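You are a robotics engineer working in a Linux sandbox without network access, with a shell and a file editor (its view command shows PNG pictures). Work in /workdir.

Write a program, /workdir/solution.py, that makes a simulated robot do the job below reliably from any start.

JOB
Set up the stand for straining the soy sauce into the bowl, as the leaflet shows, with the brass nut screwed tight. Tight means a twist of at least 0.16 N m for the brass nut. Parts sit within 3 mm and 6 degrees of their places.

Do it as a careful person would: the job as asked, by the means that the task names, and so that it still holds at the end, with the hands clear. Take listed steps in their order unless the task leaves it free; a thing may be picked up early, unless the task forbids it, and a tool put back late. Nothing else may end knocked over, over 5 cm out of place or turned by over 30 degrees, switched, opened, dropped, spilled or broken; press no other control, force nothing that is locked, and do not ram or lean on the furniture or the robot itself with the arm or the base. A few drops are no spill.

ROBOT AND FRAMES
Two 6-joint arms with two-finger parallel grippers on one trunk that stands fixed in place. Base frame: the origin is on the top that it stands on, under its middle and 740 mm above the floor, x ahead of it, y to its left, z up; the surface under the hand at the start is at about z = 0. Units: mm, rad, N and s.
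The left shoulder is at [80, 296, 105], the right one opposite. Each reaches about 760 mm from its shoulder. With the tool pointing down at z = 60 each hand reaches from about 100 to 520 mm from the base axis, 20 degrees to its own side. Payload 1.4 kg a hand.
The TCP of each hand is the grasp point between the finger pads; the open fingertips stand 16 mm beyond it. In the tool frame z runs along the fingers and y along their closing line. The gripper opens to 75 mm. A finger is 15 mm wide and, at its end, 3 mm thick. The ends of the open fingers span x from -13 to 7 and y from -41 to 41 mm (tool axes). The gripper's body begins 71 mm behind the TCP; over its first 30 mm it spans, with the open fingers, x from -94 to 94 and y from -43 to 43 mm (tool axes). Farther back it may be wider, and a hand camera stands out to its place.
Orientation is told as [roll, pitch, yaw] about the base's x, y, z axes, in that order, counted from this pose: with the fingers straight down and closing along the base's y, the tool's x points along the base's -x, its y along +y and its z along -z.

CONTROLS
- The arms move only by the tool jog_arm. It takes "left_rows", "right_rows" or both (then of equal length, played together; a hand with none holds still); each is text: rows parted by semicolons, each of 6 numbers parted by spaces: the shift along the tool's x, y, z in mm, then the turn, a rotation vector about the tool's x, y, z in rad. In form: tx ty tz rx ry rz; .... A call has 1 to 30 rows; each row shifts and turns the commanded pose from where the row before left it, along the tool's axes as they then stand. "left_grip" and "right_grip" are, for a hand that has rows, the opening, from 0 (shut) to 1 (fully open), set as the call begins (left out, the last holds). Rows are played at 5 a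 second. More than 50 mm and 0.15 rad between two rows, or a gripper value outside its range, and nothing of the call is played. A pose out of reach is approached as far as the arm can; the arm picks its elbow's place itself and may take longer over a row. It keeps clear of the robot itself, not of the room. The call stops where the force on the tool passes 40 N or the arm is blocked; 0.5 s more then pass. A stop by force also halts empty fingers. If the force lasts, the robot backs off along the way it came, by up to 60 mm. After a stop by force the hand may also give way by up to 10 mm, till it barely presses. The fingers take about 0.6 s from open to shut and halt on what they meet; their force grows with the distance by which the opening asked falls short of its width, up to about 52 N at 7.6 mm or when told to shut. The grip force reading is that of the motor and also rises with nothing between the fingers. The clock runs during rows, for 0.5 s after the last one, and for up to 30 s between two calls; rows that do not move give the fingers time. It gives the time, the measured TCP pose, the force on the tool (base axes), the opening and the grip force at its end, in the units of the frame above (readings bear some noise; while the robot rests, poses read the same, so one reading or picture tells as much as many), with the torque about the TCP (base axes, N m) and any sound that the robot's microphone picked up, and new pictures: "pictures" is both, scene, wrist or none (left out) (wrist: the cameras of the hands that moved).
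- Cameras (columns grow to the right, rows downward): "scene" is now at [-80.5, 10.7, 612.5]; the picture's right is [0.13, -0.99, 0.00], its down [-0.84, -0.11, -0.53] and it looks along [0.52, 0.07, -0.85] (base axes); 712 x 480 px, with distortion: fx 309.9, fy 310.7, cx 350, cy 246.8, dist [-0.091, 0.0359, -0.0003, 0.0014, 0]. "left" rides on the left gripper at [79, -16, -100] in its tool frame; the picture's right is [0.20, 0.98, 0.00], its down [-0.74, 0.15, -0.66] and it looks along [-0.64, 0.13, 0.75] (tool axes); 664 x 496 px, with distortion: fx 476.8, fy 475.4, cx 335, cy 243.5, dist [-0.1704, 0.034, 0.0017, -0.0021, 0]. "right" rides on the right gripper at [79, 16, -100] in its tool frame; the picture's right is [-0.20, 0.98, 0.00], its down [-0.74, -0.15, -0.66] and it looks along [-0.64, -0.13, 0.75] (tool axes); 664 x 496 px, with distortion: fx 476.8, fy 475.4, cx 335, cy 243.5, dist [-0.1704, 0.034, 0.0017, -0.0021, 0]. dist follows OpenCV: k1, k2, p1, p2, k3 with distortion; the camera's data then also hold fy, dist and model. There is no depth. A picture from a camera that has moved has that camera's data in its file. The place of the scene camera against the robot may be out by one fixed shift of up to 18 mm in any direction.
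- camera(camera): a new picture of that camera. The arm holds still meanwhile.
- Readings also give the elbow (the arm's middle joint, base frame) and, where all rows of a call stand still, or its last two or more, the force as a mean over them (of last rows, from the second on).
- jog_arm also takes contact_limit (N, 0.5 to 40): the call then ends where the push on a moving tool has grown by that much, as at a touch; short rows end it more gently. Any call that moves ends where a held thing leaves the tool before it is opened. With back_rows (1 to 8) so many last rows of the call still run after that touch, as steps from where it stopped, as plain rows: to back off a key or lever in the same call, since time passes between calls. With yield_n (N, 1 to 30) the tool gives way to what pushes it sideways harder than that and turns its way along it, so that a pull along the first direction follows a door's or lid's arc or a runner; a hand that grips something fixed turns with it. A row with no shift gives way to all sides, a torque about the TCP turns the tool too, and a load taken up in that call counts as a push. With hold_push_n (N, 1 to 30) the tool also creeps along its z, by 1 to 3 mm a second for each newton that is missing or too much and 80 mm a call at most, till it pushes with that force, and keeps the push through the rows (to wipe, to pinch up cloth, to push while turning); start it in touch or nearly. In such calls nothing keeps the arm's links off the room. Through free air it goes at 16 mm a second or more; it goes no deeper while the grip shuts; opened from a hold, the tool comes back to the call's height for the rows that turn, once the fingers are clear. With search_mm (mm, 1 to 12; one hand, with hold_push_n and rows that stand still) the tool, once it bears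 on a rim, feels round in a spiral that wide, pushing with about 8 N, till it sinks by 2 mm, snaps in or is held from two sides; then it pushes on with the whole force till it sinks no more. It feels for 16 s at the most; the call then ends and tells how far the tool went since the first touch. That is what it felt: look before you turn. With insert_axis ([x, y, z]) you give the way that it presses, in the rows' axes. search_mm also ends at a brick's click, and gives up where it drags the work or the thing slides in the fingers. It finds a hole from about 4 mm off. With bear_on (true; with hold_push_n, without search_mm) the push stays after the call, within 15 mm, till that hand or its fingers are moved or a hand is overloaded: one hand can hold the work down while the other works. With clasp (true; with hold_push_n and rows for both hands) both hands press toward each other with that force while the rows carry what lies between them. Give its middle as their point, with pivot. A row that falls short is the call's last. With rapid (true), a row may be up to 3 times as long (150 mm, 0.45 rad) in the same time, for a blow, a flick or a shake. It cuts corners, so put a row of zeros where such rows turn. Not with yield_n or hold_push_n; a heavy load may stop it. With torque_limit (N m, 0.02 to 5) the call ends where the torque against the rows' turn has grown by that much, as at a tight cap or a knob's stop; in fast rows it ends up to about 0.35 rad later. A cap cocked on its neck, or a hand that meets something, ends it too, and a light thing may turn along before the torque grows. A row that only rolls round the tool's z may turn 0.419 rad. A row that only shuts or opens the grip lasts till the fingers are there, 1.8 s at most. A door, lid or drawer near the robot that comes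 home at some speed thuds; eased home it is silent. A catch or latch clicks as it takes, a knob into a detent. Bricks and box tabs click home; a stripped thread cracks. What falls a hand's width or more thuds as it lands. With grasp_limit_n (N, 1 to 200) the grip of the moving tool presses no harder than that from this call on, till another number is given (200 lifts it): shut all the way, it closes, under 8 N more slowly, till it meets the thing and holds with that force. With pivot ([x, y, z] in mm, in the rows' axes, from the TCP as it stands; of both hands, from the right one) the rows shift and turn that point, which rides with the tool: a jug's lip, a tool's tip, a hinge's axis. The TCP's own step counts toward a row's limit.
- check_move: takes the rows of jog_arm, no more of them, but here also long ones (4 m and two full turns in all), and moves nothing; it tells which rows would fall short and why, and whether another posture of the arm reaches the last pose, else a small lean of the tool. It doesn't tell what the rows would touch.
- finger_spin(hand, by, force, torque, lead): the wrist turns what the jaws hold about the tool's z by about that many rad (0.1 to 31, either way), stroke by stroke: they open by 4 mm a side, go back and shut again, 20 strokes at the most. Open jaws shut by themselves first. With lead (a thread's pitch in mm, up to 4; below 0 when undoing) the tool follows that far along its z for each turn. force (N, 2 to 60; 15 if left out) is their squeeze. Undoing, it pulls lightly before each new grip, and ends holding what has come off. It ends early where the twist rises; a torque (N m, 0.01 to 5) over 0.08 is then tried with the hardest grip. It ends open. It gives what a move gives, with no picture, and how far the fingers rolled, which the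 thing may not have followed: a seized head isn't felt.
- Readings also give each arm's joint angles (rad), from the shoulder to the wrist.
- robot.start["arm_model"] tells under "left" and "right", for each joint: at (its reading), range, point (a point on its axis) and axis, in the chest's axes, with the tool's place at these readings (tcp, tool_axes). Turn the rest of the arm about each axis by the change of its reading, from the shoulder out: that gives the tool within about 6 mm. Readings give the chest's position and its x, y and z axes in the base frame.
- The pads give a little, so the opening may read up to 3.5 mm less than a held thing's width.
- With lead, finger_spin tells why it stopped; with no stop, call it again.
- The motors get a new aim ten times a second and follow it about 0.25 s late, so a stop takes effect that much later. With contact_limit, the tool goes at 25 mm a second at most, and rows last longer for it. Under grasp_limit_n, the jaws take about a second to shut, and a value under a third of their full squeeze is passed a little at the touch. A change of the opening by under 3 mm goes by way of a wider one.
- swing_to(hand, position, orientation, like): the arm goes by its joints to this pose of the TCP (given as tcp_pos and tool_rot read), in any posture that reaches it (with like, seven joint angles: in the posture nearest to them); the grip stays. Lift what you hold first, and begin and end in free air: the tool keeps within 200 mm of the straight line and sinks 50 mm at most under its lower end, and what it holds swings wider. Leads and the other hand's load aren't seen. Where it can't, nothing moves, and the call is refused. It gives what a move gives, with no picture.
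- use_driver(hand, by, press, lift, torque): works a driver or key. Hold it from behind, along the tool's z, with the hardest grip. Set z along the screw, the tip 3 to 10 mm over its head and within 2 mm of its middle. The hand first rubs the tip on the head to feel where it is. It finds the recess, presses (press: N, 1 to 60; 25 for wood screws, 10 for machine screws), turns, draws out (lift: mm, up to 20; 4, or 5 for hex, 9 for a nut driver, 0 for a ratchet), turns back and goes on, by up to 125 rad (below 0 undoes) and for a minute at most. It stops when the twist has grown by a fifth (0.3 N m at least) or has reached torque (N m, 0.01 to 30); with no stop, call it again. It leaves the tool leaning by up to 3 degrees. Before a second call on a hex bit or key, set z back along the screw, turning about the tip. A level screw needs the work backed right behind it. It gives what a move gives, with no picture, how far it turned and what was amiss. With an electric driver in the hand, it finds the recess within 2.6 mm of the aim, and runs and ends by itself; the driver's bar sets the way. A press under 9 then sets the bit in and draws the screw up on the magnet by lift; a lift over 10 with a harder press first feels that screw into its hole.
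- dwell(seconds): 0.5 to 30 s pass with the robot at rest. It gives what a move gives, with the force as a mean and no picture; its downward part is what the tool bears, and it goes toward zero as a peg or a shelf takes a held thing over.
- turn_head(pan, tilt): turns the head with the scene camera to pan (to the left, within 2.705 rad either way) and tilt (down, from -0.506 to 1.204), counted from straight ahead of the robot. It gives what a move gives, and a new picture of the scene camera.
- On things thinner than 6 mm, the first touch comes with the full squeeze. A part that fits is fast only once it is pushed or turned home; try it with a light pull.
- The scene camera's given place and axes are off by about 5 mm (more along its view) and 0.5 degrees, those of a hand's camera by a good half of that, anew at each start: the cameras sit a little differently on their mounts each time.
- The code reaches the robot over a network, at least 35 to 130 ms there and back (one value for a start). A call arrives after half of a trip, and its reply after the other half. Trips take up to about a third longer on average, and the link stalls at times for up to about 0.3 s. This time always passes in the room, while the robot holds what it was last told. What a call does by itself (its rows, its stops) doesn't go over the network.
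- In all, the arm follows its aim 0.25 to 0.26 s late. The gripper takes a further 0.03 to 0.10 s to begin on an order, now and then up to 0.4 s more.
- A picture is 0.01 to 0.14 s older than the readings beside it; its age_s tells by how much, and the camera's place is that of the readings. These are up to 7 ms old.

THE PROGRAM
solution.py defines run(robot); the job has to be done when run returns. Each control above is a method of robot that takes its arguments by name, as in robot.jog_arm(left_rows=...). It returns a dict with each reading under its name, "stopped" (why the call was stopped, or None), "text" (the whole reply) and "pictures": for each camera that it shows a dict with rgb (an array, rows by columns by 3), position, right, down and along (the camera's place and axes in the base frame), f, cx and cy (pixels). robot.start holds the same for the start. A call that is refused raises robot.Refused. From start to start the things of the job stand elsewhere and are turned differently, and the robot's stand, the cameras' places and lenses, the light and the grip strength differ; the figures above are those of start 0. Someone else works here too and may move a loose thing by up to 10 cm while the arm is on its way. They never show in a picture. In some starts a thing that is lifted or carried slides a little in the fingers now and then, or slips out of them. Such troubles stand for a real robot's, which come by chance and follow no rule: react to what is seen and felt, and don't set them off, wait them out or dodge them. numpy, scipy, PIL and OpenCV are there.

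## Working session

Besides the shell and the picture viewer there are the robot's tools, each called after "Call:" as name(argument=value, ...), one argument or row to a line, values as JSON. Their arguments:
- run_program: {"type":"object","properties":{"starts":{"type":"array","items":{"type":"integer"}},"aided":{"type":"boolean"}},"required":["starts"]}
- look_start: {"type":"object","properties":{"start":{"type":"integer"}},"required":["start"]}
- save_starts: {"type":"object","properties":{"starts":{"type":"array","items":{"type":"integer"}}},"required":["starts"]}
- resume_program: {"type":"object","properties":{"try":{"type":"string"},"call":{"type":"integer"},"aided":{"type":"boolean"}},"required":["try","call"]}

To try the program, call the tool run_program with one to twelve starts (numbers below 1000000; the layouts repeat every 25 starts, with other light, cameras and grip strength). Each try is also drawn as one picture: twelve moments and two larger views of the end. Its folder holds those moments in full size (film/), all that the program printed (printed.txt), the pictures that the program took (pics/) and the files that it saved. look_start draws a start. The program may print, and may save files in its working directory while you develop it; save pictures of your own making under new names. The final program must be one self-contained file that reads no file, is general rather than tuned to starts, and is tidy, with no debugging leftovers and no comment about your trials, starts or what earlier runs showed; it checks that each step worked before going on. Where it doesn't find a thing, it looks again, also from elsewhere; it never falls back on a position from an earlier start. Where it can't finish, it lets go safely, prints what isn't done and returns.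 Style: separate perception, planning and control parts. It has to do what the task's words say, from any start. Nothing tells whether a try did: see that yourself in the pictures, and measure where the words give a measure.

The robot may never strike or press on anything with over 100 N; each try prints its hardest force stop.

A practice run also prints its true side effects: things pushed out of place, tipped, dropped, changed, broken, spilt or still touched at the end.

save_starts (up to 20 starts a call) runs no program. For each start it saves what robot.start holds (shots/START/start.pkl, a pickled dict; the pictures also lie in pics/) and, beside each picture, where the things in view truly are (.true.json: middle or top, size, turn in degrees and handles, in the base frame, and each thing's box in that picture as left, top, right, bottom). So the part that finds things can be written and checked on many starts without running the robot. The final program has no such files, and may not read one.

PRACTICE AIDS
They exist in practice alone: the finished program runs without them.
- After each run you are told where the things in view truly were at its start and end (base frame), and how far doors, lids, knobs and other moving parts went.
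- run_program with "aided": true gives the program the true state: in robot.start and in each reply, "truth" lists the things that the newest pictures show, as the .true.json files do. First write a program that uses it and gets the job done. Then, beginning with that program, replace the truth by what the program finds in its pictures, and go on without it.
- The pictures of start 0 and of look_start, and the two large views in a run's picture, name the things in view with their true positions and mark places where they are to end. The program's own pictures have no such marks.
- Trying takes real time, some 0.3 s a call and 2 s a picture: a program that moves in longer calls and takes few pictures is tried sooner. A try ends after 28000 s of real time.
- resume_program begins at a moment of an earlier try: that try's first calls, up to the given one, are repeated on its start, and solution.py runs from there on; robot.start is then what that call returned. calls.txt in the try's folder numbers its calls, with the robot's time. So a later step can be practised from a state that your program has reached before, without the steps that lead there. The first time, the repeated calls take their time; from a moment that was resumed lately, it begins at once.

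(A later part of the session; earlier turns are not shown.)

```bash
cd /workdir; cat src/36_world.py src/38_find.py src/40_room.py
```

```text
SEEN = 0.45   # the share of a thing's outline that must lie on edges for a picture to bear it out


class World:
    """All that is believed, and the ways in which pictures change it."""

    def __init__(self):
        self.belief = Filter()
        self.arms = {side: Arm(self.belief, side) for side in SIDES}
        self.head = Head(self.belief)
        self.bodies = []
        self.white = {}           # each camera's colour cast
        self.table_depth = None   # how far inside the table's edge each spot of the grid lies

    def add(self, kind):
        self.bodies.append(Body(self.belief, kind))
        return self.bodies[-1]

    def view(self, name, picture):
        """A picture with the robot's own parts masked out."""
        view = View(picture)
        view.source = self.arms.get(name, self.head)
        self.recall(view)
        seen = inverse(view.source.camera())
        mask = np.zeros(view.covered.shape, np.uint8)
        for arm in self.arms.values():
            centres, radii = arm.spheres(arm.pose())
            own = arm is view.source
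            fingers = inverse(arm.lens()) if own else seen @ arm.pose()
            mask[view.silhouette(finger_solid(arm.opening), fingers, 3)] = 1
            if own:
                mask[rack_row(view, arm):] = 1
                continue
            for centre, radius in zip(apply(seen, centres[radii > 5]), radii[radii > 5]):
                if centre[2] > radius and norm(centre[:2]) < 1.6 * centre[2]:
                    pixel = view.project(centre).astype(int).tolist()
                    cv2.circle(mask, pixel, int(radius / centre[2] * view.focal[0]) + 2, 1, -1)
        view.covered = mask > 0
        view.white = self.white.setdefault(name, view.daylight())
        return view

    def align_fingers(self, arm, picture):
        """Learn how a hand's camera sits from a picture of its empty fingers against a plain background."""
        def poses_of(state):
            return inverse(arm.lens(state))[..., None, :, :]

        view, solid = View(picture), finger_solid(arm.opening)
        view.covered[rack_row(view, arm):] = True
        poses, slopes = self.belief.linearise(poses_of)
        noise = spread(0.15, 0.002)
        fit = Fit(view, [solid], poses, slopes @ self.belief.covariance @ slopes.T + noise).solve()
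        if fit.support[0] > 0.4:
            self.belief.absorb(poses_of, noise, fit)
        return fit.support[0]

    def top_at(self, spots):
        """The height of the table, board or base at each spot."""
        heights = np.zeros(len(spots))
        for body in self.bodies:
            if body.solid in FLAT_SOLIDS:
                slab = body.solid.pieces[0]
                inside = slab.distance(apply(inverse(body.pose()), np.c_[spots, np.full(len(spots), 4.0)])) < 0
                heights[inside] = slab.vertices[:, 2].max()
        return heights

    def is_open(self, spots, skip=()):
        """Which spots are in front of the leaflet and not taken by the robot or by a known thing."""
        free = norm(spots) > 65
        for foot in ARM_FEET.values():
            free &= (abs(spots - foot[:2, 3]) > FOOT.pieces[0].vertices.max(0)[:2]).any(1)
        for body in self.bodies:
            if body in skip or body.solid in FLAT_SOLIDS or body.carrier is not None:
                continue
            if body.kind is LEAFLET:
                x, y, _ = apply(inverse(body.pose()), np.c_[spots, np.zeros(len(spots))]).T
                free &= (x < body.solid.low[0]) | ((abs(y) > body.solid.high[1]) & (x < 0))
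            else:
                hull = ConvexHull(apply(body.pose(), body.solid.vertices)[:, :2]).equations
                free &= (spots @ hull[:, :2].T + hull[:, 2]).max(1) > (-12 if body.kind in (RING_ARM, POST) else 5)
        return free

    def recall(self, view):
        """Turn the believed scene camera to where it was for a picture."""
        if view.source is self.head:
            self.head.note(view.told_pose)

    def placed(self, view, skip=()):
        """Solids and their poses in a camera's axes, for all things but some."""
        seen = inverse(view.source.camera())
        return [(body.solid, seen @ body.pose()) for body in self.bodies if body not in skip]

    def in_view(self, view, body):
        points = apply(inverse(view.source.camera()) @ body.pose(), body.solid.cloud)
        return view.shows(points).sum() >= 5

    def register(self, view, bodies):
        """Fit things to a picture and learn from those that it bears out.  Returns each one's support."""
        self.recall(view)
        bodies = [body for body in bodies if self.in_view(view, body)]
        verdict = {}
        while bodies:
            def poses_of(state):
                return inverse(view.source.camera(state))[..., None, :, :] @ np.stack([b.pose(state) for b in bodies], -3)

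            poses, slopes = self.belief.linearise(poses_of)
            noise = block_diag(*[fit_noise(view, body.solid, pose) for body, pose in zip(bodies, poses)])
            steady = slopes @ self.belief.covariance @ slopes.T + noise
            slips = {body: slopes[:, body.block] @ body.slip @ slopes[:, body.block].T
                     for body in self.bodies if body.slip is not None}
            fit = Fit(view, [body.solid for body in bodies], poses, steady + sum(slips.values()),
                      self.placed(view, bodies)).solve()
            verdict.update({body: support for body, support, count in zip(bodies, fit.support, fit.counts) if count >= 25})
            good = (fit.support >= SEEN) & (fit.counts >= 10)
            if good.all():
                for body in slipped(fit, steady, slips):
                    body.loosen()
                self.belief.absorb(poses_of, noise, fit)
                view.source.looks += 1
                break
            bodies = list(itertools.compress(bodies, good))
        return verdict

    def relocate(self, view, body, candidates, covariance, least=0.6):
        """Seek a carried thing near some poses in its carrier's axes.  Returns whether it was found."""
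        carrier = inverse(view.source.camera()) @ body.carrier.pose()
        fits = [Fit(view, [body.solid], pose[None], covariance, self.placed(view, [body])).solve(tries=1)
                for pose in carrier @ candidates]
        best = max(fits, key=lambda fit: fit.support[0] * fit.counts[0] / (fit.counts[0] + 20))
        if best.support[0] < least or best.counts[0] < 25:
            return False
        body.put(body.carrier, inverse(carrier) @ best.poses[0], covariance, body.slip)
        return self.register(view, [body]).get(body, 0.0) >= SEEN


def slipped(fit, prior, slips):
    """The things that have slipped: those whose slips, added to a prior, explain a fit better."""
    slips = dict(slips)
    while slips:
        body = max(slips, key=lambda each: fit.evidence(prior + slips[each]))
        if fit.evidence(prior + slips[body]) < fit.evidence(prior) + 1:
            return
        prior = prior + slips.pop(body)
        yield body


def rack_row(view, arm):
    """The row of a hand's picture below which its own gripper's body may show."""
    return int(view.project(apply(inverse(arm.lens()), np.array([(7.0, 0, -62)])))[0, 1]) - 25


def fit_noise(view, solid, pose):
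    """What a fitted pose is off by however many edges bear it out: blur and the model's own errors."""
    middle = apply(pose, solid.middle[None])[0]
    across = 0.08 + 0.12 * norm(middle) / view.focal[0]
    ray = pose[:3, :3].T @ unit(middle)
    noise = spread(across, across / solid.radius)
    noise[:3, :3] += np.outer(ray, ray) * (across * norm(middle) / solid.radius) ** 2
    return carried(shift(*solid.middle), noise)
# =============================================================================
# Perception: finding things
# =============================================================================

TABLE_SHAPE = (220, 90)
TABLE_GRID = np.stack(np.meshgrid(np.arange(TABLE_SHAPE[1]), np.arange(TABLE_SHAPE[0]) - 110), -1).reshape(-1, 2) * 8.0


@dataclass
class Sighting:
    score: float
    pose: np.ndarray


def resting_spread(kind, pose):
    """How far a sighted thing may be from its resting pose: loose parts can lie tilted on an edge."""
    upright = spread((4, 4, 3), (0.1, 0.1, 0.12)) if kind.width else spread((8, 8, 0.3), (0.002, 0.002, 0.04))
    middle = apply(pose, kind.solid.middle[None])[0]
    return carried(inverse(pose) @ shift(*middle), upright)


def facing_patches(view, solid, pose):
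    """Pixels of a solid's coloured patches that face the camera, by colour."""
    points, normals, colours, _ = solid.patches
    seen = apply(pose, points)
    keep = ((normals @ pose[:3, :3].T * unit(seen)).sum(1) < -0.25) & view.shows(seen)
    keep[keep] = ~solid.hides(pose, seen[keep])
    return {name: view.project(seen[keep & (colours == name)]) for name in np.unique(colours[keep])}


def colour_match(view, patches, moves=np.zeros((1, 2))):
    shares = [view.lookup(view.colour(name), pixels[:40] + moves[:, None] if len(pixels) < 40 else
                          pixels[::len(pixels) // 20] + moves[:, None]).mean(1) for name, pixels in patches.items()]
    return np.mean(shares, 0) if shares else np.zeros(len(moves))


def colour_marks(world, view, kind):
    """For each spot of the table, how much a picture shows a patch of a thing's colour and size there."""
    seen, solid = inverse(view.source.camera()), kind.solid
    colour = view.colour(kind.colour).copy()
    for body in world.bodies:
        if body.kind in (TUB, BASE) and kind.width:
            colour[view.silhouette(body.solid, seen @ body.pose(), 1)] *= 0.3
    points = apply(seen, np.c_[TABLE_GRID, np.full(len(TABLE_GRID), solid.middle[2] + 4)])
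    pixels, sums = view.project(points), cv2.integral(colour)
    half = np.sort(solid.high - solid.low)[1] / 2 * view.focal[0] / np.maximum(points[:, 2:], 20)

    def mean_within(reach):
        (left, top), (right, bottom) = (np.clip(pixels + way * reach + 1, 0, view.size).astype(int).T for way in (-1, 1))
        total = sums[bottom, right] - sums[top, right] - sums[bottom, left] + sums[top, left]
        return total / np.maximum((right - left) * (bottom - top), 1)

    return (mean_within(0.8 * half) - mean_within(1.8 * half)) * view.shows(points)


def table_spots(world, views):
    """Which spots of the grid lie on the table: those within the hull of all the wood and boards seen."""
    wood = np.zeros(len(TABLE_GRID), bool)
    for view in views:
        points = apply(inverse(view.told_pose), np.c_[TABLE_GRID, np.zeros(len(TABLE_GRID))])
        wood |= view.shows(points) & (view.lookup(cv2.blur(view.colour("wood"), (7, 7)), view.project(points)) > 0.7)
    wood |= world.top_at(TABLE_GRID) > 0
    count, labels = cv2.connectedComponents(wood.reshape(TABLE_SHAPE).astype(np.uint8))
    largest = np.bincount(labels.ravel(), minlength=2)[1:].argmax() + 1
    hull = ConvexHull(TABLE_GRID[labels.ravel() == largest]).equations
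    return -(TABLE_GRID @ hull[:, :2].T + hull[:, 2]).max(1)


def likely_spots(world, views, kind, skip, vain):
    """The free spots that best match a thing's colour, each with the view that shows it most fully."""
    marks = []
    for view in views:
        world.recall(view)
        marks.append(colour_marks(world, view, kind))
    marks = np.max(marks, 0) * (world.is_open(TABLE_GRID, skip) & (world.table_depth > 0) if kind.width else 1)
    for spot in vain:
        marks[norm(TABLE_GRID - spot) < 40] = 0
    for _ in range(8):
        if marks.max() < 0.02:
            return
        spot = TABLE_GRID[marks.argmax()]
        marks[norm(TABLE_GRID - spot) < max(kind.solid.radius, 30)] = 0
        yield spot, clearest_view(views, spot, kind.solid.radius)


def clearest_view(views, spot, radius):
    points = apply(shift(*spot, 15) @ circle(12), np.array([(radius, 0, 0), (radius / 2, 0, 0)])).reshape(-1, 3)
    seen = [apply(inverse(view.told_pose), points) for view in views]
    return views[np.argmax([view.shows(ring).mean() + 0.1 * unit(ring)[:, 2].mean() for view, ring in zip(views, seen)])]


def guesses_near(world, view, kind, spot, reach, groups):
    """Resting poses within reach of a spot, scored by how the picture's edges and colours suit them."""
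    camera, solid = view.source.camera(), kind.solid
    place = shift(*spot, world.top_at(spot[None])[0] if kind.width else 0.0)
    scale = view.focal[0] / norm(place[:3, 3] + solid.middle[2] * UP - camera[:3, 3])
    factor = min(1.0, 38 / (scale * solid.radius))
    small = view.shrunk(factor) if factor < 0.9 else view
    span = reach * scale * small.size[0] / view.size[0]
    moves = np.stack(np.meshgrid(*[np.arange(-span, span + 1, 1.5)] * 2), -1).reshape(-1, 2)
    width, height = small.size
    guesses = []
    for unusual, group in enumerate(kind.resting_poses[:groups]):
        for pose in place @ group:
            seen = inverse(camera) @ pose
            outline = visible_outline(small, solid, seen, (), 2.5)
            if len(outline[0]) < 12:
                continue
            pixels, normals, _ = small.contour(seen, *outline[:2])
            columns, rows = (np.clip(pixels[:, axis] + moves[:, axis, None] + 0.5, 0, last).astype(np.int32)
                             for axis, last in enumerate((width - 1, height - 1)))
            edges = small.edge_maps.ravel()[(rows * width + columns) * 8 + direction_bins(normals)]
            marks = 3 * edges.sum(1) / (len(pixels) + 10) + 0.5 * colour_match(small, facing_patches(small, solid, seen), moves)
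            middle = apply(pose, solid.middle[None])[0]
            pixel = small.project(apply(seen, solid.middle[None])[0]) + moves[marks.argmax()]
            ray = camera[:3, :3] @ small.rays(pixel)[0]
            moved = camera[:3, 3] + ray * (middle[2] - camera[2, 3]) / ray[2] - middle
            guesses.append(Sighting(marks.max() - 0.05 * bool(unusual), shift(*moved) @ pose))
    return guesses


def examine(world, view, kind, guess, skip):
    """Refine a guess at full resolution and score it anew."""
    camera, solid = view.source.camera(), kind.solid
    seen = inverse(camera) @ guess.pose
    prior = resting_spread(kind, guess.pose)
    blockers = [(other, pose) for other, pose in world.placed(view, skip) if other not in FLAT_SOLIDS]
    fit = Fit(view, [solid], seen[None], prior, blockers).solve(tries=1)
    if fit.counts[0] < 12:
        return Sighting(0.0, guess.pose)
    pixels, normals, _ = fit.contours()
    standout = view.lookup(view.edge_maps, pixels)[np.arange(len(pixels)), direction_bins(normals)].mean()
    edges = (0.6 * fit.support[0] + 1.4 * standout) * fit.counts[0] / (fit.counts[0] + 10)
    unlikely = 0.003 * fit.step @ np.linalg.solve(prior, fit.step) + 0.04 * (tilt_of(guess.pose) > 0.1)
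    colours = colour_match(view, facing_patches(view, solid, fit.poses[0]))[0]
    cloud = apply(fit.poses[0], solid.cloud)
    taken = max([(other.distance(apply(inverse(pose), cloud)) < 3).mean() for other, pose in blockers], default=0)
    beyond = 10 * apply(fit.poses[0], solid.patches[0][solid.patches[2] == kind.colour])
    borrowed = max([other.hides(pose, beyond).mean() for other, pose in blockers if kind.colour in other.colours], default=0)
    return Sighting(edges + 0.4 * colours - 0.3 * borrowed - unlikely - 2 * max(taken - 0.1, 0), camera @ fit.poses[0])


def sight(world, view, kind, spot, reach, skip=(), groups=None, tries=3):
    """The best-fitting pose of a thing near a spot; groups limits how many ways of lying are tried."""
    world.recall(view)
    guesses = sorted(guesses_near(world, view, kind, spot, reach, groups), key=lambda guess: -guess.score)
    guesses = [guess for guess in guesses[:tries] if guess.score > max(0.3, guesses[0].score - 0.3)]
    sightings = [examine(world, view, kind, guess, skip) for guess in guesses]
    return max(sightings, key=lambda sighting: sighting.score, default=Sighting(0.0, shift(*spot, 0)))


def find(world, views, kind, skip=(), vain=()):
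    """The best sighting of a thing anywhere in some views: first as it usually stands, then in any way.

    Spots where it has been sought in vain are left out.
    """
    best = Sighting(0.0, np.eye(4))
    for groups in (1, None):
        for spot, view in likely_spots(world, views, kind, skip, vain):
            sighting = sight(world, view, kind, spot, 20 if kind.width else 80, skip, groups)
            best = max(best, sighting, key=lambda each: each.score)
            if best.score > 1.0:
                break
        if best.score > 0.85:
            break
    return best
# =============================================================================
# Planning: free space and routes
# =============================================================================

JOINT_REACH_LOW = np.array([-2.0, -1.2, 0.45, -1.465, -1.35, -1.87])
JOINT_REACH_HIGH = np.array([2.0, 1.95, 2.9, 1.465, 1.35, 1.87])
ROUTE_GAP, ARM_MARGIN = 18.0, 8.0


@dataclass
class Obstacle:
    low: np.ndarray
    high: np.ndarray
    distance: object

    @classmethod
    def of_solid(cls, solid, pose, margin=0.0):
        corners, back = apply(pose, solid.corners), inverse(pose)
        return cls(corners.min(0) - margin, corners.max(0) + margin,
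                   lambda points: solid.distance(apply(back, points)) - margin)

    @classmethod
    def of_capsule(cls, start, end, radius):
        start, end = np.array(start, float), np.array(end, float)
        return cls(np.minimum(start, end) - radius, np.maximum(start, end) + radius,
                   lambda points: segment_distance(points, start, end) - radius)

    @classmethod
    def of_spheres(cls, centres, radii):
        def distance(points):
            return np.min([norm(points - centre) - radius for centre, radius in zip(centres, radii)], 0)

        return cls((centres - radii[:, None]).min(0), (centres + radii[:, None]).max(0), distance)


def gaps_to(obstacles, points, radii, enough):
    """For each set of spheres, the gap to the nearest obstacle; gaps beyond enough are not told apart."""
    gaps = np.full(len(points), float(enough))
    points, reach = np.ascontiguousarray(np.moveaxis(points, 2, 0), np.float32), np.float32(radii + enough)
    low, high = points - reach, points + reach
    lowest, highest = low.min(2).T, high.max(2).T
    for obstacle in obstacles:
        near = np.nonzero((lowest < obstacle.high).all(1) & (highest > obstacle.low).all(1) & (gaps > -15))[0]
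        within = (low[:, near] < obstacle.high[:, None, None]) & (high[:, near] > obstacle.low[:, None, None])
        rows, columns = np.nonzero(within.all(0))
        if len(rows):
            np.minimum.at(gaps, near[rows], obstacle.distance(points[:, near[rows], columns].T) - radii[columns])
    return gaps


def arm_obstacles(arm, tool):
    """An arm with its tool at a pose, with what it holds, and with the margin that the robot keeps from itself."""
    centres, radii = arm.spheres(tool)
    groups = [slice(0, 7), slice(7, len(LINK_RADII)), np.nonzero(radii[len(LINK_RADII):] > 5)[0] + len(LINK_RADII)]
    fingers = apply(tool, np.array([(x, y * (arm.opening / 2 + 5), z) for y in (-1, 1)
                                    for x, z in [(-3, 4), (-14, -22), (-15, -48), (-50, -48)]]))
    return ([Obstacle.of_spheres(centres[group], radii[group] + ARM_MARGIN) for group in groups]
            + [Obstacle.of_spheres(fingers, np.tile([13.0, 23.0, 26.0, 26.0], 2) + ARM_MARGIN)]
            + [Obstacle.of_solid(body.solid, tool @ body.relative()) for body in [arm.load] if body])


def strain(postures):
    """How awkward postures are: near the ends of the joints, or far out.  Infinite where out of reach."""
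    margins = np.minimum(postures - JOINT_REACH_LOW, JOINT_REACH_HIGH - postures)
    wrist = (UPPER_ARM * np.sin(postures[..., 1]) - FOREARM_RISE * np.cos(postures[..., 1] + postures[..., 2])
             + FOREARM * np.sin(postures[..., 1] + postures[..., 2]))
    costs = (np.exp(-np.maximum(margins, 0) / 0.12).sum(-1) + 0.3 * postures[..., 4] ** 2 + 0.08 * postures[..., 5] ** 2
             + (wrist / 450) ** 2 + np.exp(-wrist / 40))
    return np.where((margins > 0).all(-1) & (wrist > -10), costs, np.inf)


class Room:
    """What one arm has to keep clear of."""

    def __init__(self, world, arm, skip=(), alone=False, ahead=()):
        """Some things may be skipped, or the other arm; or more poses of that arm's tool be kept free for it."""
        self.arm, self.base, self.bends = arm, arm.base(), arm.bends(arm.posture)
        self.doubt = 24.0 * 0.3 ** arm.looks
        self.obstacles = [Obstacle.of_solid(body.solid, body.pose(), 0 if body.trusted else 8) for body in world.bodies
                          if body not in skip and body.carrier not in world.arms.values()]
        self.obstacles += [Obstacle.of_capsule(*capsule) for capsule in MAST]
        for other in world.arms.values():
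            x, y, z = ARM_FEET[other.side][:3, 3]
            self.obstacles.append(Obstacle.of_solid(FOOT, shift(x, y, 0)))
            if other is not arm and not alone:
                self.obstacles += [each for tool in [other.pose(), *ahead] for each in arm_obstacles(other, tool)]

    def postures(self, tools):
        return solve_joints(inverse(self.base) @ tools) - self.bends

    def tools(self, postures):
        return self.base @ tool_pose(postures + self.bends)

    def gaps_of(self, points, radii, enough):
        """For each set of spheres, the gap to the table or the nearest obstacle."""
        gaps = gaps_to(self.obstacles, points, radii, enough + self.doubt)
        return np.minimum(gaps, (points[..., 2] - radii).min(1)) - self.doubt

    def gaps(self, postures, opening, cargo=np.zeros((0, 3)), enough=12.0):
        """The gap that the arm, its hand and some carried points (tool axes) leave in each posture."""
        if len(postures) > 600:
            return np.concatenate([self.gaps(chunk, opening, cargo, enough) for chunk in np.array_split(postures, 2)])
        links = self.base @ link_poses(postures + self.bends)
        centres, radii = hand_spheres(self.arm.side, round(opening))
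        centres, radii = np.vstack([centres, cargo]), np.r_[radii, np.zeros(len(cargo))]
        hand, moving = apply(links[:, 5] @ WRIST_TO_TOOL, centres), LINK_INDEX > 1
        gaps = self.gaps_of(np.concatenate([link_centres(links)[:, moving], hand], 1),
                            np.r_[LINK_RADII[moving], radii], enough)
        outer = (radii > 5) | (np.arange(len(radii)) % 4 == 0)
        own = segment_distance(hand[:, outer], links[:, 1, None, :3, 3], links[:, 2, None, :3, 3]) - radii[outer]
        return np.minimum(gaps, own.min(1) - 45)

    def route(self, goal):
        """Corners of a short joint path to a posture, found in a road map whose edges are checked on demand."""
        arm, start = self.arm, self.arm.posture
        cargo = apply(arm.load.relative(), arm.load.solid.cloud) if arm.load else np.zeros((0, 3))

        def gaps(postures):
            return self.gaps(postures, arm.opening, cargo, ROUTE_GAP)

        ends = np.array([start, goal])
        end_gaps, end_marks = gaps(ends) - 2.5, self.marks(ends)

        def is_free(postures):
            away = norm(self.marks(postures)[:, None] - end_marks).max(2)
            return gaps(postures) >= np.minimum((end_gaps + 0.12 * np.maximum(away - 15, 0)).min(1), ROUTE_GAP - 0.1)

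        def edge_is_free(a, b):
            length = norm(np.diff(self.marks(np.linspace(a, b, 6)), axis=0)).max(1).sum()
            return is_free(np.linspace(a, b, 2 + int(length / 7))).all()

        if edge_is_free(start, goal):
            return ends
        for count in (60, 200):
            nodes = self.waypoints(ends, count)
            nodes = np.vstack([ends, nodes[is_free(nodes)]])
            marks = self.marks(nodes)
            lengths = norm(marks[:, None] - marks).mean(2) + 40 * norm(nodes[:, None] - nodes) + 30
            lengths[0, 1] = lengths[1, 0] = np.inf
            checked = np.zeros(lengths.shape, bool)
            for _ in range(3 * count):
                total, previous = dijkstra(lengths, indices=1, return_predecessors=True)
                if not np.isfinite(total[0]):
                    break
                path = [0]
                while path[-1] != 1:
                    path.append(previous[path[-1]])
                for a, b in zip(path, path[1:]):
                    if not (checked[a, b] or edge_is_free(nodes[a], nodes[b])):
                        lengths[a, b] = lengths[b, a] = np.inf
                        break
                    checked[a, b] = checked[b, a] = True
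                else:
                    return nodes[path]
        raise Setback(f"no free route for the {arm.side} arm")

    def marks(self, postures):
        """Three points of the hand, by which its travel is measured."""
        return apply(self.tools(postures), np.array([(0.0, 0, 10), (80, 0, -100), (-44, 0, -166)]))

    def waypoints(self, ends, count):
        """Postures that may lead round obstacles: the ends backed off or raised, and others between them."""
        tools = self.tools(ends)
        eased = [shift(0, 0, rise) @ tools @ shift(0, 0, -back) for rise in (0, 40, 90, 160) for back in (0, 50, 110)]
        eased = self.postures(np.concatenate(eased[1:]))
        eased = np.vstack([eased[np.isfinite(strain(eased))], PARKED, [(end[0], *PARKED[1:]) for end in ends]])
        pairs = np.vstack([ends, eased])[RANDOM.integers(len(eased) + 2, size=(2, count))]
        mixed = pairs[0] + (pairs[1] - pairs[0]) * RANDOM.random((count, 1)) + RANDOM.normal(size=(count, 6)) * 0.18
        return np.vstack([eased, np.clip(mixed, JOINT_REACH_LOW, JOINT_REACH_HIGH)])
```

```bash
cd /workdir; cat src/42_plans.py src/50_control.py
```

```text
# =============================================================================
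# Planning: grips, regrasps and viewpoints
# =============================================================================

STAND_OFF = 50.0                                                # the straight way in and out along the fingers
JAW_ROOM = 18.0                                                 # opening beyond a part's width
LIFT = 30.0                                                     # the straight way up from the table
PAD_POINTS = [(-4.0, 0.0, 0.0), (-1.0, 5.0, 0.2), (1.5, 10.0, 0.8)]   # x and z on the pad, and their cost
REGRASP_COST = 20.0


def opening_for(kind):
    return min(kind.width + JAW_ROOM, FULL_OPENING)


@lru_cache(maxsize=None)
def grips_for(kind):
    """Tool poses in a part's axes at which only the pads touch it, and the cost of each."""
    leans = np.radians([*range(-165, -24, 15), *range(-24, 90, 6), *range(90, 181, 15)])
    leans = leans[abs(leans) <= kind.lean]
    pad_x, pad_z, pad_costs = np.array(PAD_POINTS).T
    grips = products(kind.pinches, turn(Y, -leans), DOWN, shift(-pad_x, 0, -pad_z))
    costs = np.tile(pad_costs * (0.5 + (kind.width / 28) ** 2), len(grips) // len(pad_costs))
    part = [Obstacle.of_solid(kind.solid, np.eye(4))]
    for opening, back, needed in [(kind.width + 6, 0, 1.0)] + [(opening_for(kind), back, 4.0) for back in (0, 20)]:
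        centres, radii = hand_spheres(None, round(opening))
        gaps = np.concatenate([gaps_to(part, apply(some, centres - back * UP), radii, 5.0)
                               for some in np.array_split(grips, 1 + len(grips) // 500)])
        grips, costs = grips[gaps > needed], costs[gaps > needed]
    return grips, costs


def hold_costs(room, kind, tools, rise, least_gap=2.0):
    """The cost of holding a part at each tool pose, with the way in, the way out and a straight rise."""
    shape, tools = tools.shape[:-2], tools.reshape(-1, 4, 4)
    wide, shut = opening_for(kind), kind.width
    ways = [(0, 0, wide), (0, STAND_OFF, wide), (rise, 0, shut), (0, 0, shut), (0, STAND_OFF / 2, wide)]
    ways += [(height, 0, shut) for height in np.linspace(0, rise, int(rise / 35) + 2)[1:-1]]
    alive, costs, gaps = np.nonzero(tools[:, 2, 2] < 0.2)[0], np.zeros(len(tools)), np.full(len(tools), np.inf)
    for up, back, _ in ways[:3]:
        costs[alive] += strain(room.postures(shift(0, 0, up) @ tools[alive] @ shift(0, 0, -back))) / 3
        alive = alive[np.isfinite(costs[alive])]
    for up, back, opening in ways:
        if not len(alive):
            break
        postures = room.postures(shift(0, 0, up) @ tools[alive] @ shift(0, 0, -back))
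        gaps[alive] = np.minimum(gaps[alive], room.gaps(postures, opening))
        alive = alive[gaps[alive] > least_gap]
    result = np.full(len(tools), np.inf)
    result[alive] = costs[alive] + 4 * np.exp(-gaps[alive] / 3.5)
    return result.reshape(shape)


@dataclass
class Stop:
    """A pose to which a part may be taken, and what it still costs to get it from there to its seat."""
    pose: np.ndarray
    rise: float
    value: float = 0.0


class Transfer:
    """The cheapest way to bring a part to its seat: straight, or by setting it down and taking it anew."""

    def __init__(self, world, part, seat, rise):
        self.world, self.part, self.kind = world, part, part.kind
        self.rooms = {side: Room(world, arm, [part], alone=True) for side, arm in world.arms.items()}
        self.grips, self.grip_costs = grips_for(self.kind)
        self.seat = Stop(seat, rise)
        self.stops, self.spare = [self.seat], spare_poses(world, part)
        self.onward = {side: self.costs_at(side, self.seat, self.grips).min(1) for side in SIDES}

    def costs_at(self, side, stop, grips, least_gap=2.0):
        """Costs by grip and by symmetry of the part."""
        tools = stop.pose @ self.kind.symmetry @ grips[:, None]
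        return hold_costs(self.rooms[side], self.kind, tools, stop.rise, least_gap)

    def best_pick(self, stop):
        """The cost, the side and the tool pose of the best way to take the part on from a stop."""
        choices = [(np.inf, "", None)]
        for side, onward in self.onward.items():
            useful = np.isfinite(onward)
            if useful.any():
                costs = self.costs_at(side, stop, self.grips[useful]) + (onward + self.grip_costs)[useful, None]
                grip, turned = np.unravel_index(costs.argmin(), costs.shape)
                choices.append((costs.min(), side, stop.pose @ self.kind.symmetry[turned] @ self.grips[useful][grip]))
        return min(choices, key=lambda choice: choice[0])

    def widen(self):
        """Allow the part to be set down in some more places."""
        poses = next(self.spare, None)
        if poses is None:
            raise Setback("no way was found to hold it")
        stops = [Stop(pose, LIFT) for pose in poses]
        for stop in stops:
            stop.value = REGRASP_COST + self.best_pick(stop)[0]
        stops = [stop for stop in stops if np.isfinite(stop.value)]
        some = RANDOM.permutation(len(self.grips))[:400]
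        for stop, (side, onward) in itertools.product(stops, self.onward.items()):
            onward[some] = np.minimum(onward[some], self.costs_at(side, stop, self.grips[some]).min(1) + stop.value)
        self.stops += stops

    def pick(self, rise):
        """The side and the tool pose with which to take the part where it lies."""
        while True:
            cost, side, tool = self.best_pick(Stop(self.part.pose(), rise))
            if np.isfinite(cost):
                return side, tool
            self.widen()

    def destination(self, side):
        """The stop to go to with the part as it is held, and the part's pose there."""
        grip = inverse(self.part.relative())[None]
        while True:
            for stop in sorted(self.stops, key=lambda stop: stop.value):
                costs = self.costs_at(side, stop, grip, least_gap=-1.0)[0]
                if np.isfinite(costs.min()):
                    return stop, stop.pose @ self.kind.symmetry[costs.argmin()]
            self.widen()


def clearing_height(world, part):
    """How far a part must rise straight up to be free of the table and of what is round it."""
    heights = np.arange(0.0, 140.0, 4.0)
    room = Room(world, world.arms["left"], [part], alone=True)
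    clouds = apply(shift(0, 0, heights) @ part.pose(), part.solid.cloud)
    return heights[room.gaps_of(clouds, np.zeros(clouds.shape[1]), 8.0) < 6].max(initial=-12) + 12


def clear_places(world, part):
    """Level places with room round them, best first, spread over the part of the table that the arms reach."""
    heights = world.top_at(TABLE_GRID).reshape(TABLE_SHAPE).astype(np.float32)
    free = (world.is_open(TABLE_GRID, [part]) & (world.table_depth > 20)).reshape(TABLE_SHAPE) & (heights < BASE_HEIGHT)
    level = cv2.morphologyEx(heights, cv2.MORPH_GRADIENT, np.ones((3, 3))) == 0
    space, flat = (8 * cv2.distanceTransform(mask.astype(np.uint8), cv2.DIST_L2, 3).ravel() for mask in (free, level))
    radius = min(part.solid.radius, 45)
    marks = np.minimum(space - radius, 50) + 0.3 * np.minimum(flat, 90) - 0.15 * norm((TABLE_GRID - (330, 0)) * (1.5, 0.6))
    marks[(flat < radius + 4) | (space < radius + 15) | (TABLE_GRID[:, 0] > 470)] = -np.inf
    places = []
    while len(places) < 16 and np.isfinite(marks.max()):
        places.append(shift(*TABLE_GRID[marks.argmax()], heights.ravel()[marks.argmax()]))
        marks[norm(TABLE_GRID - places[-1][:2, 3]) < 80] = -np.inf
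    return places


def spare_poses(world, part):
    """Batches of poses in which a part could be set down safely: first the usual way, then in other ways."""
    places, room = clear_places(world, part), Room(world, world.arms["left"], [part], alone=True)
    for group, first in itertools.product(part.kind.resting_poses[not part.kind.stands:], range(0, len(places), 4)):
        poses = products(places[first:first + 4], group[RANDOM.integers(2) if len(group) > 1 else 0::2])
        clouds = apply(poses, part.solid.cloud)
        tops = world.top_at(clouds[..., :2].reshape(-1, 2)).reshape(len(poses), -1)
        gaps = gaps_to(room.obstacles, clouds + 16 * UP, np.zeros(clouds.shape[1]), 16.0)
        yield poses[(np.ptp(tops, axis=1) == 0) & (gaps > 14)]


def best_stroke(world, part, seat):
    """The side, the grip and the headings with which a part on its seat is best turned clockwise."""
    grips, grip_costs = grips_for(part.kind)
    steps, choices = -np.arange(72) * np.pi / 36, []
    for side, arm in world.arms.items():
        room = Room(world, arm, [part], alone=True)
        worst = costs = hold_costs(room, part.kind, seat @ turn(Z, steps) @ grips[:, None], 10.0) + grip_costs[:, None]
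        for length in range(1, 20):
            worst = np.maximum(worst, np.roll(costs, -length, 1))
            grip, first = np.unravel_index(worst.argmin(), worst.shape)
            choices.append((worst.min() + 60 / length, side, grips[grip], steps[first] + steps[:length + 1]))
    cost, *stroke = min(choices, key=lambda choice: choice[0])
    if not np.isfinite(cost):
        raise Setback("no way was found to turn it")
    return stroke


def viewpoints(room, target, distance, elevation, unlike=()):
    """Postures, best first, in which a hand's camera has a clear view of a point.

    The wished distance and elevation are met where the arm can; so is the wish to look
    across some directions.
    """
    azimuths, elevations, ranges, rolls = (axis.ravel() for axis in np.meshgrid(
        np.arange(24) * np.pi / 12, np.radians([6, 15, 25, 35, 45, 55, 68]),
        distance * np.array([0.85, 1, 1.25, 1.6]), np.radians([0, 30, -30, 60, -60, 90, -90])))
    sights = shift(*target) @ turn(Z, azimuths) @ turn(Y, elevations + np.pi / 2)
    cameras = sights @ shift(0, 0, -ranges) @ turn(Z, rolls - np.pi / 2) @ turn(X, -0.16)
    postures = room.postures(cameras @ inverse(room.arm.lens()))
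    costs = (0.4 * strain(postures) + 4 * np.log(ranges / distance) ** 2 + 2.5 * (elevations - elevation) ** 2
             + 0.1 * norm(np.nan_to_num(postures) - room.arm.posture))
    for direction in unlike:
        costs += 3 * (sights[:, :3, 2] @ direction) ** 4
    order = np.argsort(costs)[:min(400, np.isfinite(costs).sum())]
    rays = apply(sights[order], np.linspace(-45, -0.75 * distance, 12)[:, None] * UP)
    costs[order] += 0.25 * (14 - room.gaps_of(rays, np.zeros(12), 14.0))
    order = order[room.gaps(postures[order], FULL_OPENING, enough=31.0) > 30]
    return [(costs[index], postures[index]) for index in sorted(order, key=lambda index: costs[index])]


def sweep_spots(world, first):
    """Spots that between them cover the part of the table within reach, the nearest to a given one first."""
    spots = TABLE_GRID[(world.table_depth > 40) & (TABLE_GRID[:, 0] > 90) & (TABLE_GRID[:, 0] < 560)]
    spots = spots[np.argsort(norm(spots - first))]
    while len(spots):
        yield spots[0]
        spots = spots[norm(spots - spots[0]) > 200]
# =============================================================================
# Control: soft joints with friction
# =============================================================================

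STIFFNESS = np.array([80.0, 80.0, 80.0, 10.0, 10.0, 10.0])                # N m / rad
DRY_FRICTION = np.array([0.0053, 0.007, 0.008, 0.009, 0.010, 0.012])      # rad of lag
LOAD_FRICTION = np.array([0.0, 0.0018, 0.0019, 0.010, 0.006, 0.0])        # rad of lag per N m carried
SAG = np.array([0.0, 0.00033, 0.00062, 0.0014, 0.010, 0.0])               # rad per N m of the arm's own weight
ROW_LIMIT = np.array([48.0, 0.145])                                       # mm and rad a row
RUN_UP = np.array([0.01, 0.015, 0.015, 0.015, -0.02, 0.02])               # rad that get a joint sliding smoothly
NO_FORCE = np.zeros(3)


def step_sizes(joints):
    """The shift and the turn of the tool between successive postures."""
    poses = tool_pose(joints)
    return norm(to_step(inverse(poses[:-1]) @ poses[1:]).reshape(-1, 2, 3))


def paced(corners, pace):
    """Postures along a path of straight joint moves, one for each row; pace is a share of the top speed."""
    share = np.linspace(0, 1, 12, endpoint=False)[:, None]
    dense = np.vstack([a + (b - a) * share for a, b in zip(corners, corners[1:])] + [corners[-1]])
    time = np.r_[0, np.cumsum((step_sizes(dense) / (pace * ROW_LIMIT)).max(1) + 1e-9)]
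    rows = np.r_[0.5, np.ones(int(time[-1])), 0.6, 0.3, 0.1]
    marks = np.cumsum(rows) / rows.sum() * time[-1]
    return np.stack([np.interp(marks, time, column) for column in dense.T], 1)


def between(start, end, count):
    """Poses evenly along the straight way from one pose to another, without the first."""
    shares = np.arange(1, count + 1)[:, None] / count
    return start @ from_step(shares * to_step(inverse(start) @ end))


def error_weights(tool, point):
    """Turns a step of the tool into a weighted error at a point that rides with it; sideways counts most."""
    return np.diag([1, 1, 0.4, 50, 50, 50]) @ block_diag(tool[:3, :3], tool[:3, :3]) @ adjoint(shift(*-point))


class Leads:
    """Learns for each joint by how much its command must lead: a steady bias, and a factor on its friction."""
    SCATTER = 0.0035

    def __init__(self):
        self.mean = np.tile([0.0, 1.0], (6, 1))
        self.covariance = np.tile(np.diag([0.004, 0.2]) ** 2, (6, 1, 1))

    def loosen(self, bias, factor):
        self.covariance[:, 0, 0] += np.square(bias)
        self.covariance[:, 1, 1] += factor ** 2

    def learn(self, rubbing, short):
        """Take in how far each joint fell short after moving against a signed friction (0 if it stood)."""
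        slopes = np.c_[rubbing != 0, rubbing]
        shared = np.einsum("jab,jb->ja", self.covariance, slopes)
        gains = shared / ((shared * slopes).sum(1) + self.SCATTER ** 2)[:, None]
        self.mean += gains * np.clip(short, -0.04, 0.04)[:, None]
        self.mean[:, 1] = np.clip(self.mean[:, 1], 0.4, 2.0)
        self.covariance -= gains[:, :, None] * shared[:, None]


class Hand:
    """Drives one arm: leads each joint by its friction and its load, so that it comes to rest where wanted."""

    def __init__(self, rig, arm):
        self.rig, self.arm, self.side = rig, arm, arm.side
        self.command = read_joints(rig.reply, self.side)
        self.way = np.zeros(6)   # the direction in which each joint last moved
        self.leads = Leads()

    def note(self, reply):
        readings = read_joints(reply, self.side)
        lag = (self.neutral(readings) - self.command) / (self.friction(readings) * self.leads.mean[:, 1])
        self.arm.note(readings, np.clip(lag, -1, 1), reply[self.side + "_gripper_width"])

    def friction(self, joints):
        return DRY_FRICTION + LOAD_FRICTION * abs(weight_torques(joints) + self.arm.load_torques(joints))

    def neutral(self, joints):
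        """The commands that just bear the weights in some postures."""
        return joints - SAG * weight_torques(joints) - self.arm.load_torques(joints) / STIFFNESS + self.leads.mean[:, 0]

    def led(self, path, ways):
        """The commands that bring the joints to some postures, moving in the given directions."""
        return self.neutral(path) + ways * (self.friction(path) * self.leads.mean[:, 1] + self.arm.play)

    def take_load(self, body):
        """Reckon with a held thing's weight from now on, or with none."""
        before = self.arm.load_torques(self.arm.posture)
        self.arm.load = body
        self.leads.mean[:, 0] *= body is not None
        self.leads.loosen(0.4 * abs(self.arm.load_torques(self.arm.posture) - before) / STIFFNESS, 0.0)

    def rows_for(self, commands):
        """The rows of jog_arm for joint commands, split where they are too long, and the command after each."""
        corners = np.vstack([self.command, commands])
        while len(long := np.nonzero((step_sizes(corners) > ROW_LIMIT).any(1))[0]):
            corners = np.insert(corners, long + 1, (corners[long] + corners[long + 1]) / 2, 0)
        poses = tool_pose(corners)
        return [" ".join(f"{value:.5f}" for value in row) for row in to_step(inverse(poses[:-1]) @ poses[1:])], corners[1:]

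    def send(self, commands, **options):
        rows, commands = self.rows_for(np.clip(commands, JOINT_LOW, JOINT_HIGH))
        for first in range(0, len(rows), 30):
            self.command = commands[first:first + 30][-1]
            reply = self.rig.call("jog_arm", **{self.side + "_rows": ";".join(rows[first:first + 30])}, **options)
            if reply["stopped"] or "out of reach" in reply["text"]:
                self.resync()
                raise Setback(f"the {self.side} arm was stopped: {reply['stopped'] or 'a row fell short'}")

    def resync(self):
        """Command the arm to where it stands, so that the command is known again."""
        readings = self.arm.readings
        self.command, self.way = self.neutral(readings), np.zeros(6)
        pose = ARM_FEET[self.side] @ tool_pose(self.command) @ inverse(DOWN)
        self.rig.call("swing_to", hand=self.side, position=pose[:3, 3].tolist(),
                      orientation=Rotation.from_matrix(pose[:3, :3]).as_euler("xyz").tolist(),
                      like=self.rig.reply[self.side + "_joint angles"])

    def follow(self, path, force=NO_FORCE, free=True, **options):
        """Follow postures, one a row, pushing with a force; free: touching nothing, so that errors can be learnt from."""
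        if not np.isfinite(path).all():
            raise Setback(f"the {self.side} arm cannot reach so far")
        marks, ways = self.arm.posture, []
        for posture in path:
            moving = abs(posture - marks) > 0.0012
            self.way, marks = np.where(moving, np.sign(posture - marks), self.way), np.where(moving, posture, marks)
            ways.append(self.way)
        moved = marks != self.arm.posture
        self.leads.loosen(0.001 + 0.003 * min(abs(path[-1] - self.arm.posture).max(), 1), 0.03)
        self.send(self.led(path, np.array(ways)) + tool_torques(path, np.zeros(3), force) / STIFFNESS, **options)
        if free:
            self.leads.learn(moved * self.way * self.friction(path[-1]), path[-1] - self.arm.posture)

    def travel(self, corners):
        """Go through free air by some postures."""
        self.follow(paced(corners, 0.5 if self.arm.load else 0.8))

    def glide(self, tool, speed=40.0, free=True):
        """Go straight to a pose of the tool, at so many mm a second."""
        start = self.arm.pose()
        size = norm(to_step(inverse(start) @ tool).reshape(2, 3)) @ (1, 120)
        path = self.arm.posture_for(between(start, tool, 1 + int(5 * size / speed)))
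        self.follow(np.vstack([path, path[-1]]), free=free)

    def trim(self, tool, point, tolerance, tries=4):
        """Bring a point that rides with the tool to where it is at a pose, moving as few joints as will do it."""
        subsets, weights = np.array(list(itertools.product((0, 1), repeat=6))), error_weights(tool, point)
        for _ in range(tries):
            posture = self.arm.posture
            error, slopes = weights @ to_step(inverse(self.arm.pose()) @ tool), weights @ tool_slopes(posture)
            changes = np.linalg.pinv(slopes * subsets[:, None]) @ error
            risks = norm(changes @ slopes.T - error) ** 2 + subsets @ norm(0.002 * slopes.T) ** 2
            if norm(error) < tolerance or risks.argmin() == 0:
                return
            chosen, change = subsets[risks.argmin()] > 0, changes[risks.argmin()]
            self.way = np.where(chosen, np.sign(change), self.way)
            self.leads.loosen(0.002 * chosen, 0.02)
            self.send(np.tile(np.where(chosen, self.led(posture + change, self.way), self.command), (2, 1)))
            self.leads.learn(chosen * self.way * self.friction(posture), posture + change - self.arm.posture)

    def swoop(self, tool, point, drop, free=True):
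        """Bring a point of the tool straight down to where it is at a pose.

        Each joint either slides steadily or is set beforehand and stands still,
        so that the errors repeat and can be learnt.
        """
        goal, weights = self.arm.posture_for(tool), error_weights(tool, point)
        if not np.isfinite(goal).all():
            raise Setback(f"the {self.side} arm cannot reach so far")
        slopes, upward = weights @ tool_slopes(goal), weights[:, :3] @ tool[2, :3]
        sliding = abs(np.linalg.pinv(slopes) @ upward) > 0.0015
        descent = goal + np.linspace(drop, 0, 1 + round(drop / 2.5))[:, None] * (np.linalg.pinv(slopes * sliding) @ upward)
        run_up = descent[0] + np.array([1, 1, 0.5])[:, None] * RUN_UP * ~sliding
        self.leads.loosen(0.003 * free, 0.0)
        self.follow(np.vstack([run_up, descent, goal]), free=free)

    def relax(self):
        """Take the strain out of the joints, leaving the tool where it is."""
        self.way = np.zeros(6)
        self.send(self.neutral(self.arm.posture)[None])

    def set_opening(self, opening, **options):
        grip = float(np.clip(opening / FULL_OPENING, 0, 1))
        self.send(self.command[None], **{self.side + "_grip": grip}, **options)

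    def close(self, force):
        self.set_opening(0.0, grasp_limit_n=force)


class Rig:
    """The robot's controls; every reply is passed on to the world's beliefs."""

    def __init__(self, robot, world):
        self.robot, self.world, self.reply = robot, world, robot.start
        self.hands = {side: Hand(self, arm) for side, arm in world.arms.items()}
        for hand in self.hands.values():
            hand.note(self.reply)

    def call(self, control, **arguments):
        try:
            reply = getattr(self.robot, control)(**arguments)
        except self.robot.Refused as refusal:
            raise Setback(f"{control} was refused: {refusal}") from refusal
        if "left_joint angles" in reply:
            self.reply = reply
            for hand in self.hands.values():
                hand.note(reply)
        return reply

    def picture(self, name):
        return self.call("camera", camera=name)["pictures"][name]

    def other(self, hand):
        return next(other for other in self.hands.values() if other is not hand)

    def go(self, hand, posture):
        """Take an arm round all obstacles to a posture."""
        if abs(hand.arm.posture - posture).max() > 0.03:
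            hand.travel(Room(self.world, hand.arm).route(posture))

    def park(self, hand):
        self.go(hand, PARKED)

    def unfold(self):
        """Raise both arms from where they start, without knowing yet what stands near them."""
        for hand in self.hands.values():
            hand.resync()
            start = hand.arm.posture
            hand.travel([start, start - (0, 0.6, 0, 0, 0, 0), PARKED])
```

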